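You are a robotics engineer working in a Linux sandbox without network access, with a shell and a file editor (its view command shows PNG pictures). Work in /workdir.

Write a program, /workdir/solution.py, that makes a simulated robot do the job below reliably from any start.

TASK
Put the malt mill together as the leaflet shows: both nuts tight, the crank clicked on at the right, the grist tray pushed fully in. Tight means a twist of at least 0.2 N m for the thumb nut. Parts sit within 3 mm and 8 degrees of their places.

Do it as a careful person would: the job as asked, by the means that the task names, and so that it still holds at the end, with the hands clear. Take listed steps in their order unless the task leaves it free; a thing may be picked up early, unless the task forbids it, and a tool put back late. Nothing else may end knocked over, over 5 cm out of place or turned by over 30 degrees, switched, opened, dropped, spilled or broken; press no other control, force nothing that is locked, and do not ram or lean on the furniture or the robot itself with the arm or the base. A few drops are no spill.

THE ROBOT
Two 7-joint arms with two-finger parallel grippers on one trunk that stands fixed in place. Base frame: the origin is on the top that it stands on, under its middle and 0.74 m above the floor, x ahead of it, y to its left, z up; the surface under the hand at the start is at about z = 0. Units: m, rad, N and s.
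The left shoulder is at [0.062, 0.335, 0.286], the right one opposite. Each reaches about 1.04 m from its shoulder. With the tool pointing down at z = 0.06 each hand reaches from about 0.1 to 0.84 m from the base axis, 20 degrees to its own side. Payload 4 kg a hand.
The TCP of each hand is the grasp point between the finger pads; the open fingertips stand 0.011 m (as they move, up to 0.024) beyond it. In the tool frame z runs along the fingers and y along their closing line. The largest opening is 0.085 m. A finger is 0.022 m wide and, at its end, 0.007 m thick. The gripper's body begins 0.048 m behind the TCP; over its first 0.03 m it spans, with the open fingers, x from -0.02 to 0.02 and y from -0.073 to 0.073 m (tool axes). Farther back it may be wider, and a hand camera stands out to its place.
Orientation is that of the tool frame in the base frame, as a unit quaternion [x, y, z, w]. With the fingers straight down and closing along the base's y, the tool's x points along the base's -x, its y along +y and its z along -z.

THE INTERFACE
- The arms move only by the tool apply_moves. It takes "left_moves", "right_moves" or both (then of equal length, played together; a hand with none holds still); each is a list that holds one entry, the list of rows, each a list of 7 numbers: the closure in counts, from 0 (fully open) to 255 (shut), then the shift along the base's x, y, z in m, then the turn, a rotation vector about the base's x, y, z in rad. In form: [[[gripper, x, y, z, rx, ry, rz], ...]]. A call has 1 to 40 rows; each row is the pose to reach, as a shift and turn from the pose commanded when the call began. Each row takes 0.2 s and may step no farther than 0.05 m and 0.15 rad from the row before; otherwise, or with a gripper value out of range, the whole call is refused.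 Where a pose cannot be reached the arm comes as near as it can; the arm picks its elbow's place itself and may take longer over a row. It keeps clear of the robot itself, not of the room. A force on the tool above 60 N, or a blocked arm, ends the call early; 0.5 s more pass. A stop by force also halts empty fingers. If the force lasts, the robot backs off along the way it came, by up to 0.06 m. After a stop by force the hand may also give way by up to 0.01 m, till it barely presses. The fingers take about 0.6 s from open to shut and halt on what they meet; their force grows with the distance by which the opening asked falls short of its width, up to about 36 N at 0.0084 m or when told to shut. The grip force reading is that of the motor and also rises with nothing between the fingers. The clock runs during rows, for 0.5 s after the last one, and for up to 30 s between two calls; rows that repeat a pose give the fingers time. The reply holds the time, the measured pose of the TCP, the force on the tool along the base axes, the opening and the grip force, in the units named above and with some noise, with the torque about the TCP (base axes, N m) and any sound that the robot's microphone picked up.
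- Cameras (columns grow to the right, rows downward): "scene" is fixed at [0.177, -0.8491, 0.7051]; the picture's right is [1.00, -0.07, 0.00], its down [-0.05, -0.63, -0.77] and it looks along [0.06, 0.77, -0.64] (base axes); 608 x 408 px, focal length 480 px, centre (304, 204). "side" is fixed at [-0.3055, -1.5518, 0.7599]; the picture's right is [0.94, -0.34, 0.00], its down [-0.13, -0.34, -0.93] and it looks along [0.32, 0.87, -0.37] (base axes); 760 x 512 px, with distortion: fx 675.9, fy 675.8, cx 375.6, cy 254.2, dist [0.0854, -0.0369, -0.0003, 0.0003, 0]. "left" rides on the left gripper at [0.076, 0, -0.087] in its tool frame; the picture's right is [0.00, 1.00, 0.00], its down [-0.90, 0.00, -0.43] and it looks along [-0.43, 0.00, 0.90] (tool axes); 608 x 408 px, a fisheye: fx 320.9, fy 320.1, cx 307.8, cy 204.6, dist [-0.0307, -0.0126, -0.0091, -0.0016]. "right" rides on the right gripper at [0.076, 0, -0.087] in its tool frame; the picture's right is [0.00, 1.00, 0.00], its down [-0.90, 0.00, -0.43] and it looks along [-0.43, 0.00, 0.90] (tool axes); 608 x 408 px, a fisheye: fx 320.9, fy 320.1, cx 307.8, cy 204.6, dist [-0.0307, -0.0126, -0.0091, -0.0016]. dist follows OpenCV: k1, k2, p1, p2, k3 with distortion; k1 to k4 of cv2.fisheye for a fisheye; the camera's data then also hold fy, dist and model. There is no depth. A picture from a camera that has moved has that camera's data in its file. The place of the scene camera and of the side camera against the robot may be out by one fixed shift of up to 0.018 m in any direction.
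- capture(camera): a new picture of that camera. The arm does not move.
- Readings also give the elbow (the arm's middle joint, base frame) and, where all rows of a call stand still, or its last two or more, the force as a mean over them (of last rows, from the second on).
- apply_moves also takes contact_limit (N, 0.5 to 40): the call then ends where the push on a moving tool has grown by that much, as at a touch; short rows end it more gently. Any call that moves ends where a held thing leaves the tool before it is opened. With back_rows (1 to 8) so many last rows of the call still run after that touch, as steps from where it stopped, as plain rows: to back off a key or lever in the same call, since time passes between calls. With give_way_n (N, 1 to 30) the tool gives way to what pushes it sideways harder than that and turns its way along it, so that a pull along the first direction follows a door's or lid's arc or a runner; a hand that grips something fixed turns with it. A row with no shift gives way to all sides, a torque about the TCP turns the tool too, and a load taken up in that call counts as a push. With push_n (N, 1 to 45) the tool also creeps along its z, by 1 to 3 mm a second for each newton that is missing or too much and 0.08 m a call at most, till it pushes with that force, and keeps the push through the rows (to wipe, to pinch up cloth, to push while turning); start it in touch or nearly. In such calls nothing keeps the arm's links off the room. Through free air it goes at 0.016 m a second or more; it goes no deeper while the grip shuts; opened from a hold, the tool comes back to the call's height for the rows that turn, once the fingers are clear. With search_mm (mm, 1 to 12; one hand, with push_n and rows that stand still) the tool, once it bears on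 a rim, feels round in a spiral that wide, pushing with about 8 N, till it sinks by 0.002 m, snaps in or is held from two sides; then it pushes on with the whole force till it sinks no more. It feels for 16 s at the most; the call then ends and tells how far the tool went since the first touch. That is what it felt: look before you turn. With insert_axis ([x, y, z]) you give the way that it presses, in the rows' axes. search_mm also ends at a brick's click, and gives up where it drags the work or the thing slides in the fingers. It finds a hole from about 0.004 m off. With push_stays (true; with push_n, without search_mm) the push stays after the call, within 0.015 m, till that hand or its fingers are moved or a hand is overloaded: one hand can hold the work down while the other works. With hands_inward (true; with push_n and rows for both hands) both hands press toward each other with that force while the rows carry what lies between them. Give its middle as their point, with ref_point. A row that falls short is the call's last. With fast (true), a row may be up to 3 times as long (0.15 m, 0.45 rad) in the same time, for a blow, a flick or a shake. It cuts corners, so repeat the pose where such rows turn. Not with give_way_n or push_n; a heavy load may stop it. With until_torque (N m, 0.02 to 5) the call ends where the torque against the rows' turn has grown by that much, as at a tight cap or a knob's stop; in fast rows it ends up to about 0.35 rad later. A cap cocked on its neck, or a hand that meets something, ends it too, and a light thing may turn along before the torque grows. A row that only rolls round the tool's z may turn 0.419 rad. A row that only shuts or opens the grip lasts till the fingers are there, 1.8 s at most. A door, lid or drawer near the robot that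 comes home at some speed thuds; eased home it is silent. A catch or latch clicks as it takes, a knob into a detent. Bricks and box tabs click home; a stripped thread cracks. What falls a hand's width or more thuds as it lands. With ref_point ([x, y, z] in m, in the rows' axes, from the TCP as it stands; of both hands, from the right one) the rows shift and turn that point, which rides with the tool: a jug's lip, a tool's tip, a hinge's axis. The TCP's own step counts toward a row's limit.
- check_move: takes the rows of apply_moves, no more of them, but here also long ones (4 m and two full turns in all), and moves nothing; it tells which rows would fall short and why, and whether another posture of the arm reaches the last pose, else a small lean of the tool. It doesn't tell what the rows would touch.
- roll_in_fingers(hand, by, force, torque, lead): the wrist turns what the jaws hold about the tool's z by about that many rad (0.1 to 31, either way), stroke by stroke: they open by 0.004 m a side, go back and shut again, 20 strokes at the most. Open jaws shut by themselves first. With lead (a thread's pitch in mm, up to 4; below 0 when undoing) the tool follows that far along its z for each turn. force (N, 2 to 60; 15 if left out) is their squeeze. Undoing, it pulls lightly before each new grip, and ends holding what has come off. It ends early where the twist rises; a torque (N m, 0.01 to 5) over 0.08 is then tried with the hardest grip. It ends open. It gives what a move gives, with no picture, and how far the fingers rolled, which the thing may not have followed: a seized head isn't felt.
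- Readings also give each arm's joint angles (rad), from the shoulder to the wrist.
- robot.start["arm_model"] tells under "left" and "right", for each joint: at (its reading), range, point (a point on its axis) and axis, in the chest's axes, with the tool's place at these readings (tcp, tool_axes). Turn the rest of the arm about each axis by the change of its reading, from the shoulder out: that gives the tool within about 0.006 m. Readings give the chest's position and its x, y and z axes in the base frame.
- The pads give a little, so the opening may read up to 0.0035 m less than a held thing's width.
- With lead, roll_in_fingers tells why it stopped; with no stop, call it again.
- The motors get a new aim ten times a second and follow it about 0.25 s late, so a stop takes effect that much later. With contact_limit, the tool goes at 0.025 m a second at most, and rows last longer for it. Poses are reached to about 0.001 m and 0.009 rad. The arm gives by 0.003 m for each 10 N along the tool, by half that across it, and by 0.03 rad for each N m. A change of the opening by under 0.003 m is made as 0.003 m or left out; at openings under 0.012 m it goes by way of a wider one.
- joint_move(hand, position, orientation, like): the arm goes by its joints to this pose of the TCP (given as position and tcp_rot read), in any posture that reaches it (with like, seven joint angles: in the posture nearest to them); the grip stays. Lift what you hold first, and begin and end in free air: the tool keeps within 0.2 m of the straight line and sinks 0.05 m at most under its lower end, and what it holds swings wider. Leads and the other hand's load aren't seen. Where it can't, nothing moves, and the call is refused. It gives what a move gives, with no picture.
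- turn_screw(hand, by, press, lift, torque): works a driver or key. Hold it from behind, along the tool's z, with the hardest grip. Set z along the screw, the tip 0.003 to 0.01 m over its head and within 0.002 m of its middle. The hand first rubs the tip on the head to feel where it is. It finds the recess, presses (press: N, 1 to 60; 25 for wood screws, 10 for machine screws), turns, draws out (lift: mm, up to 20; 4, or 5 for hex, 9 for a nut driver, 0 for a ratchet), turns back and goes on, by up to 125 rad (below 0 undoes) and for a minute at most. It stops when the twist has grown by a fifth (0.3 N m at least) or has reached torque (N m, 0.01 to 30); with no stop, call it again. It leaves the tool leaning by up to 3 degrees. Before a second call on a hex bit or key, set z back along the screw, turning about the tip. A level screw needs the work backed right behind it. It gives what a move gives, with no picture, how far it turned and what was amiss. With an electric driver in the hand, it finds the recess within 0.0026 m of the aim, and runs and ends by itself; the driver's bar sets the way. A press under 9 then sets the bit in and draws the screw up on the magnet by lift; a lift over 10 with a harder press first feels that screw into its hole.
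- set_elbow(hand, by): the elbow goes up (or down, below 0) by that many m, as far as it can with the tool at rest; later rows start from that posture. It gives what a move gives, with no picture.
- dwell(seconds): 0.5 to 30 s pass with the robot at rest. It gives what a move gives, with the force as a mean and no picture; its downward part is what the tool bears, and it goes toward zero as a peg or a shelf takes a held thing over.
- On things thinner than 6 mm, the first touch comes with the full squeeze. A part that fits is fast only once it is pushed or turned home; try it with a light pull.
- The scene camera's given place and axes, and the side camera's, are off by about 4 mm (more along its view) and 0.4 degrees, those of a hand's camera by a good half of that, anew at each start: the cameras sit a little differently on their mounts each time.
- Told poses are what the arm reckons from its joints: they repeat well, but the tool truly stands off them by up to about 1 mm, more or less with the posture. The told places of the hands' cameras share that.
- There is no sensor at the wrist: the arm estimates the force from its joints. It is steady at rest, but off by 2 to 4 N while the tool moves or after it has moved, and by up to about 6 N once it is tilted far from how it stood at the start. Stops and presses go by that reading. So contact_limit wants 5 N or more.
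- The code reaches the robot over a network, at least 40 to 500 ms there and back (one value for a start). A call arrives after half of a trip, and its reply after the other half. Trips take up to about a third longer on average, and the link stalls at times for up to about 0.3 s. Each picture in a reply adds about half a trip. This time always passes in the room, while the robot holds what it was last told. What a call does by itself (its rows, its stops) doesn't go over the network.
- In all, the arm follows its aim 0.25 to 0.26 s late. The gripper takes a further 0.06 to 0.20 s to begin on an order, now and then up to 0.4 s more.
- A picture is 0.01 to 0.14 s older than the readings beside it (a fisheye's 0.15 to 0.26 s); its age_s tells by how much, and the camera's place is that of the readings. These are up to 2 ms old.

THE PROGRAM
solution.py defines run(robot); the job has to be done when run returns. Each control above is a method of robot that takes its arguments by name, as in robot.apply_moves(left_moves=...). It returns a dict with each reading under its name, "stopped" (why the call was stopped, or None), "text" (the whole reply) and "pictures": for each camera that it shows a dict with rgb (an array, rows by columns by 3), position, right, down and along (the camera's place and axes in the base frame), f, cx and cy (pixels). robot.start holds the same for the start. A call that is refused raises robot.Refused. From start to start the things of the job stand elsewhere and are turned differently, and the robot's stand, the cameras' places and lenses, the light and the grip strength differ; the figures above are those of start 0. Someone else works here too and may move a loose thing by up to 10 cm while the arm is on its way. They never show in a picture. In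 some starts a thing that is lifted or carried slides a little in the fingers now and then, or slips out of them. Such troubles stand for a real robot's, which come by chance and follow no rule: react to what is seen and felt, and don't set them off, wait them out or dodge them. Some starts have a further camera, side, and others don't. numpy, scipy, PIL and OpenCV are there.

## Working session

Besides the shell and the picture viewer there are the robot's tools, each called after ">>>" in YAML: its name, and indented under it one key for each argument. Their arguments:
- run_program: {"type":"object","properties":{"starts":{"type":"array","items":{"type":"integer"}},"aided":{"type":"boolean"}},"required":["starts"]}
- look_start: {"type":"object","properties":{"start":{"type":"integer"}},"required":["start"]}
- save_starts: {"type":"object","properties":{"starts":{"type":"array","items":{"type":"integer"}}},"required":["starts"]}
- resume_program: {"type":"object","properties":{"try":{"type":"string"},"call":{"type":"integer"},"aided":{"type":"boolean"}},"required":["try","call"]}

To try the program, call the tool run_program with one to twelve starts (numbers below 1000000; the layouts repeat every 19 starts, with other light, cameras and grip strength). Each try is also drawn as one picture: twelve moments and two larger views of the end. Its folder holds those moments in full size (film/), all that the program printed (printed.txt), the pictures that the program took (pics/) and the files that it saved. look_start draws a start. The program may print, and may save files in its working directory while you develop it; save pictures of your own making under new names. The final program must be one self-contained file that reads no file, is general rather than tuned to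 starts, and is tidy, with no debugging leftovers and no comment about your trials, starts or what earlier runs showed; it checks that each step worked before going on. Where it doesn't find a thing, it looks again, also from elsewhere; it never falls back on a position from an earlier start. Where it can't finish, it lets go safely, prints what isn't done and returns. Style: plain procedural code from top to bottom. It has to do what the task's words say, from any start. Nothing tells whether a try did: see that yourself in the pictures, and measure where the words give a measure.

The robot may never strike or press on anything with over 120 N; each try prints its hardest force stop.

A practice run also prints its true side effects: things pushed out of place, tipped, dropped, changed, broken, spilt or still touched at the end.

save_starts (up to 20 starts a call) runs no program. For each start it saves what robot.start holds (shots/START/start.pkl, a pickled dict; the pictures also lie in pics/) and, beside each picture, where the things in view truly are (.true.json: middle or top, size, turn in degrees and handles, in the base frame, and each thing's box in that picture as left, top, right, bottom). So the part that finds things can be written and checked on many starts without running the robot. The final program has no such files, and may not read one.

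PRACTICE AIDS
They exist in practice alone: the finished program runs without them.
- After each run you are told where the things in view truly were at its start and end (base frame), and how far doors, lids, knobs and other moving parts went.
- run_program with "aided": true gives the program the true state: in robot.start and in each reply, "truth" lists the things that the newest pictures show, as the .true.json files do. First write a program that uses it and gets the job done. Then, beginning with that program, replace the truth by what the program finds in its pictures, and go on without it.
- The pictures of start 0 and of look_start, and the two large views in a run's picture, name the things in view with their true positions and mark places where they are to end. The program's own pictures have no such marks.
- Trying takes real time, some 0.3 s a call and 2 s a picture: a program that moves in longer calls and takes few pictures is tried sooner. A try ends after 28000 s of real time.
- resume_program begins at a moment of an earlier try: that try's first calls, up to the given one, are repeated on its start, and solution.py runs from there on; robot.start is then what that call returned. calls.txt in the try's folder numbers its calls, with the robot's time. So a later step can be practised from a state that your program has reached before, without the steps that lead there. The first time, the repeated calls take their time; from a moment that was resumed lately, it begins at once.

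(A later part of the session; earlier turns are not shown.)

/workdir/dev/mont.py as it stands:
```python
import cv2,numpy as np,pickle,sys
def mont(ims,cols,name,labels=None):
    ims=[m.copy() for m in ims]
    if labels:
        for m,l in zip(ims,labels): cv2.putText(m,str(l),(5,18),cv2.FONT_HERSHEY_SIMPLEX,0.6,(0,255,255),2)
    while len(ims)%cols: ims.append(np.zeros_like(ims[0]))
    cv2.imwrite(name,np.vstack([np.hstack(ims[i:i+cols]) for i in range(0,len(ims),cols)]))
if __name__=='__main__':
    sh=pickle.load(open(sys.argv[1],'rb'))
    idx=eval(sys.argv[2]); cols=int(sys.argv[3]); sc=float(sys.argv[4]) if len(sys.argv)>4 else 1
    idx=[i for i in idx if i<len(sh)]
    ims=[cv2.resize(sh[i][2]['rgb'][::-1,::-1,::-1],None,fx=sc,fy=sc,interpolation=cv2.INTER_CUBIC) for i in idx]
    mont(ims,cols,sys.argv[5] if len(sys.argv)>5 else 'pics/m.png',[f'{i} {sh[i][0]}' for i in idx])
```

View /workdir/pics/m1.png

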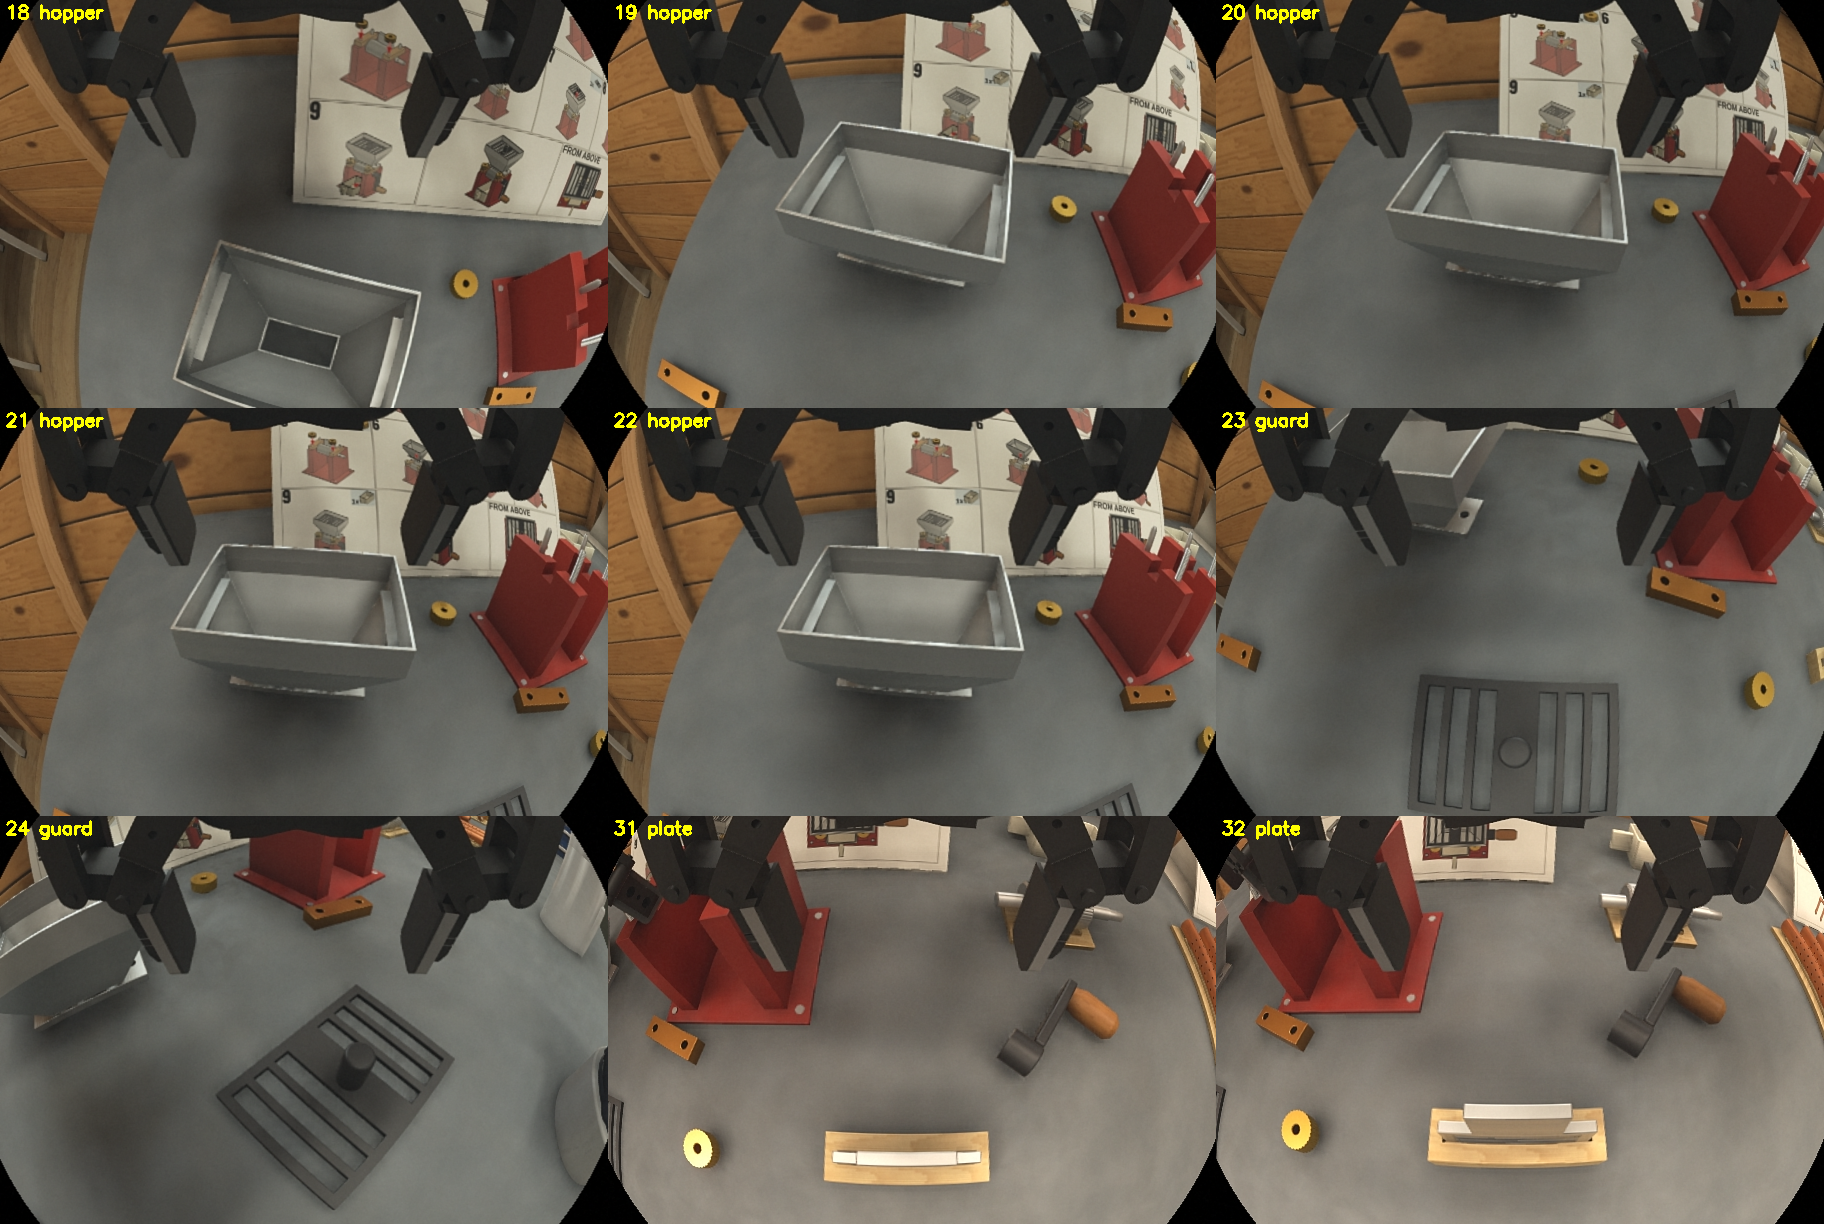

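View /workdir/pics/m2.png

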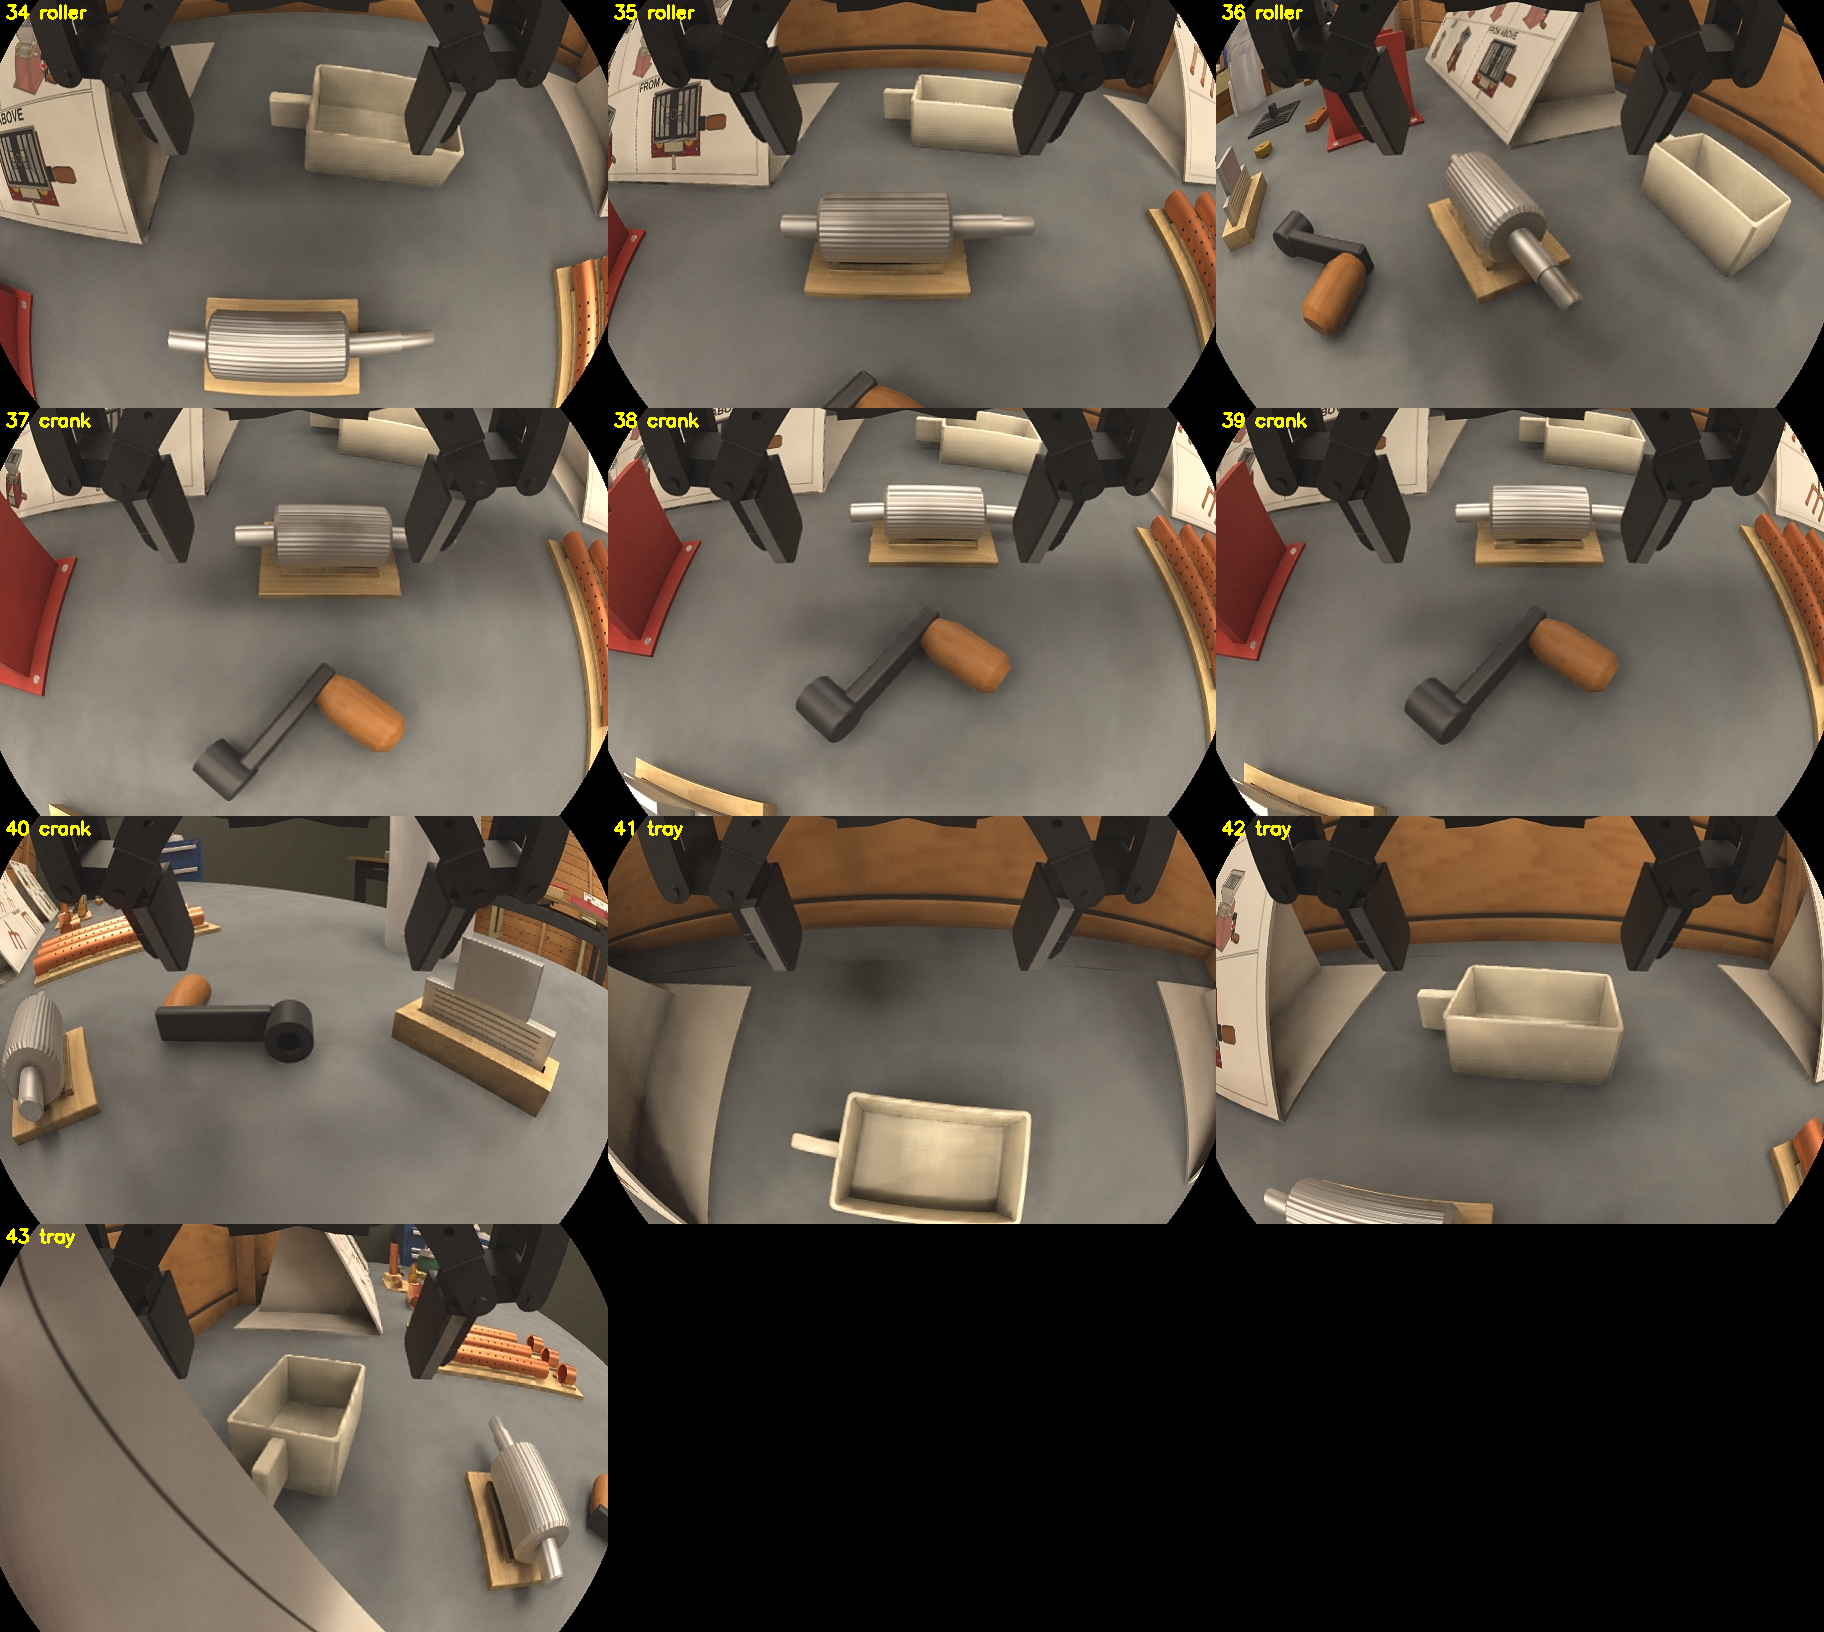

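```bash
cd /workdir; cat > dev/crop.py <<'EOF'
import cv2,numpy as np,pickle,sys
sys.path.insert(0,'dev')
from mont import mont
def crop(p,cx,cy,w,out=600,gamma=1.0,flip=True):
    im=p['rgb'][::-1,::-1,::-1] if flip else p['rgb'][:,:,::-1]
    s=out/w
    M=np.array([[s,0,out/2-s*cx],[0,s,out/2-s*cy]])
    im=cv2.warpAffine(np.ascontiguousarray(im),M,(out,out),flags=cv2.INTER_CUBIC)
    return (255*(im/255.)**gamma).astype(np.uint8)
if __name__=='__main__':
    sh=pickle.load(open(sys.argv[1],'rb'))
    L=eval(sys.argv[2])
    mont([crop(sh[a[0]][2],*a[1:4],gamma=a[4] if len(a)>4 else 1) for a in L],3,sys.argv[3] if len(sys.argv)>3 else 'pics/m.png',[a[0] for a in L])
EOF
python3 dev/crop.py runs/003_start10/shots.pkl "[(0,300,290,200),(1,305,310,160),(2,305,310,160),(3,305,310,160),(7,305,310,160),(6,300,320,160),(4,305,315,160),(9,258,305,140),(10,290,315,180)]" pics/m1.png
python3 dev/crop.py runs/003_start10/shots.pkl "[(40,285,215,80,0.5),(40,475,205,200),(36,320,250,120),(35,385,225,110),(34,390,340,110),(32,302,320,200),(31,300,340,200),(17,445,195,100),(15,510,270,100)]" pics/m2.png
```

```text
(no output)
```

View /workdir/pics/m1.png

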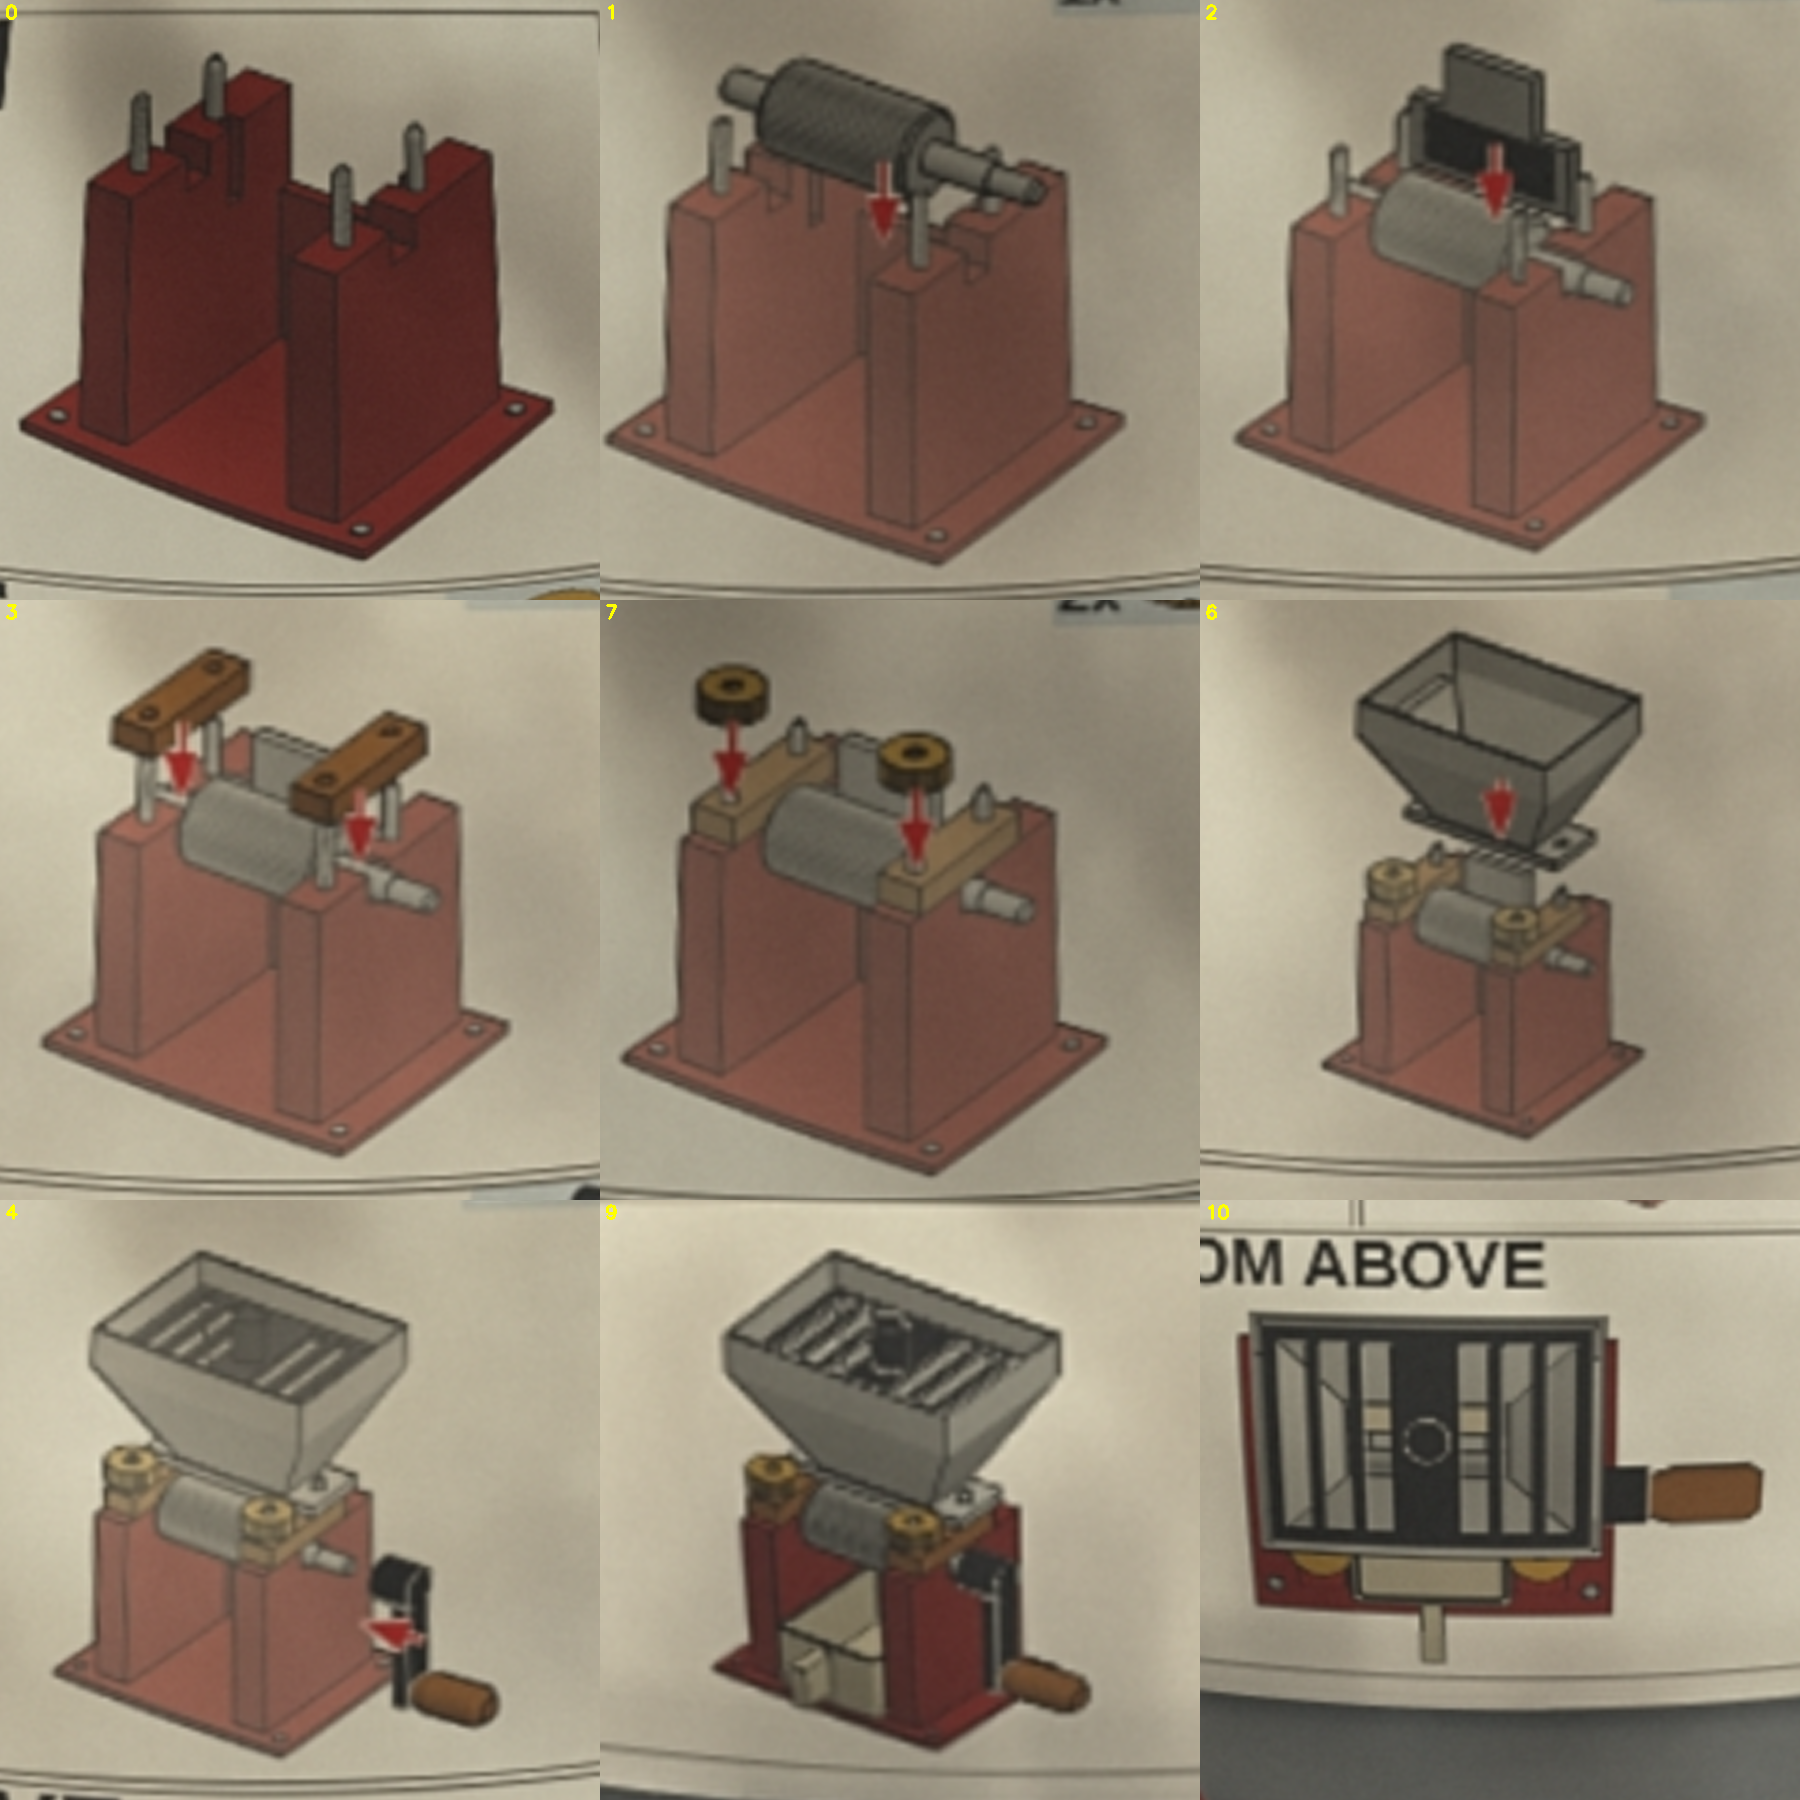

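View /workdir/pics/m2.png

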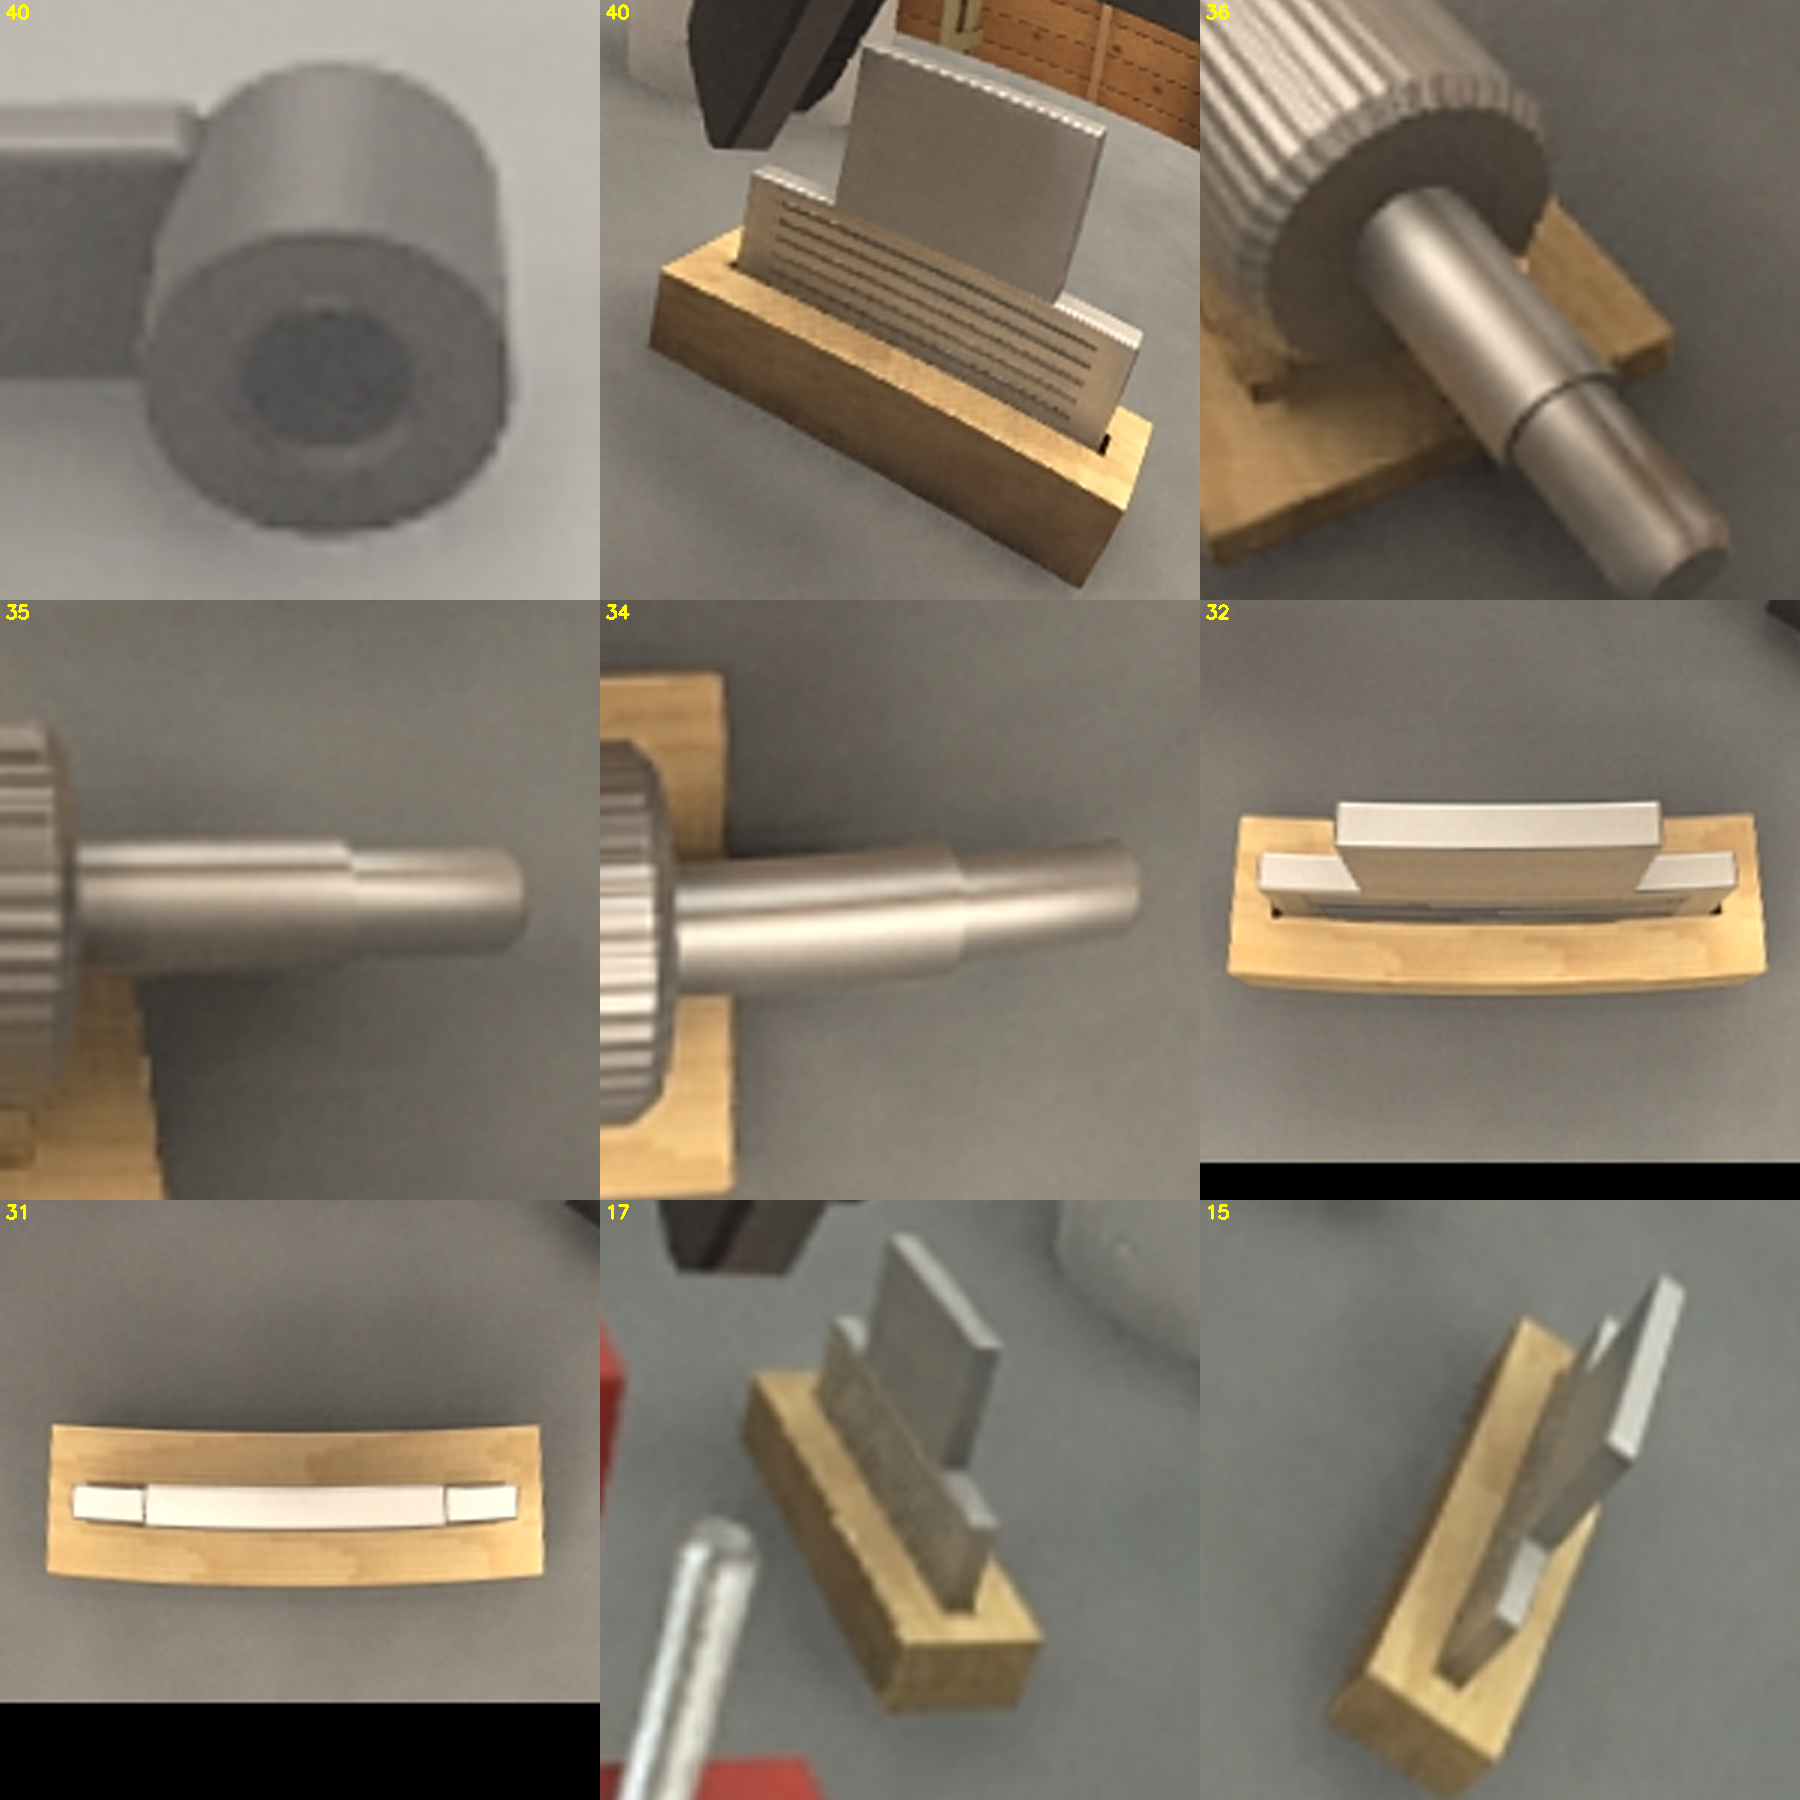

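```bash
cd /workdir; cat > dev/tri.py <<'EOF'
import numpy as np,cv2,pickle
np.set_printoptions(precision=4,suppress=True,linewidth=200)
def ray(p,uv,flip=True):
    u,v=uv
    if flip: u,v=607-u,407-v
    x,y=(u-p['cx'])/p['f'],(v-p['cy'])/p['fy']
    rd=np.hypot(x,y); t=rd; k=p['dist']
    for _ in range(20): t=rd/(1+k[0]*t**2+k[1]*t**4+k[2]*t**6+k[3]*t**8)
    d=np.array([np.sin(t)*x/rd,np.sin(t)*y/rd,np.cos(t)])
    return p['position'],d@np.array([p['right'],p['down'],p['along']])
def tri(sh,obs):
    A=np.zeros((3,3));b=np.zeros(3);L=[]
    for i,uv in obs.items():
        o,d=ray(sh[i][2],uv);M=np.eye(3)-np.outer(d,d);A+=M;b+=M@o;L.append((M,o))
    X=np.linalg.solve(A,b)
    return X,np.round([1000*np.linalg.norm(M@(X-o)) for M,o in L],1)
def onz(sh,i,uv,z):
    o,d=ray(sh[i][2],uv); return o+d*(z-o[2])/d[2]
EOF
python3 - <<'EOF'
import sys; sys.path.insert(0,'dev')
from tri import *
sh=pickle.load(open('runs/003_start10/shots.pkl','rb'))
print('Lstud',*tri(sh,{13:(208,262),14:(205,209),16:(412,250),17:(415,201)}))
print('Rstud',*tri(sh,{13:(408,261),14:(418,209),16:(388,110),17:(377,127)}))
print('Ldowel',*tri(sh,{13:(225,188),14:(228,172),16:(315,254),17:(315,210)}))
print('Rdowel',*tri(sh,{13:(390,188),14:(389,172),16:(313,112),17:(310,133)}))
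print('L cheek front outer top',*tri(sh,{13:(203,322),14:(187,294),16:(423,283),17:(437,263)}))
print('L cheek back outer top',*tri(sh,{13:(225,176),16:(252,283),17:(246,262)}))
print('L bolt front',*tri(sh,{13:(225,355),14:(211,395),16:(382,317),17:(399,367)}))
print('L bolt back',*tri(sh,{16:(273,319),17:(269,373),15:(238,306)}))
print('R bolt front',*tri(sh,{13:(384,354),14:(402,393),15:(402,279)}))
print('back wall top',*tri(sh,{13:(305,213),14:(307,240),12:(306,308)}))
EOF
python3 dev/crop.py runs/003_start10/shots.pkl "[(13,250,250,170),(16,340,190,200),(17,340,215,220),(29,260,240,220),(30,255,235,240),(15,370,210,130)]" pics/m2.png
```

```text
Lstud [ 0.3259 -0.0409  0.1257] [0.8 0.9 0.3 1. ]
Rstud [ 0.3262 -0.1201  0.1254] [0.6 0.8 0.5 1. ]
Ldowel [ 0.3677 -0.041   0.1212] [0.6 0.8 0.5 0.9]
Rdowel [ 0.3677 -0.1198  0.1212] [0.6 0.8 0.6 0.6]
L cheek front outer top [ 0.3096 -0.0321  0.0961] [1.  0.4 0.7 1.4]
L cheek back outer top [ 0.3972 -0.0329  0.0983] [1.8 0.8 1.4]
L bolt front [ 0.3086 -0.0224  0.0037] [0.8 0.4 0.8 0.8]
L bolt back [ 0.3943 -0.0223  0.0023] [0.5 1.1 1. ]
R bolt front [ 0.3077 -0.137   0.0055] [0.6 0.5 0.3]
back wall top [ 0.3979 -0.0801  0.0571] [0.6 0.4 0.3]
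```

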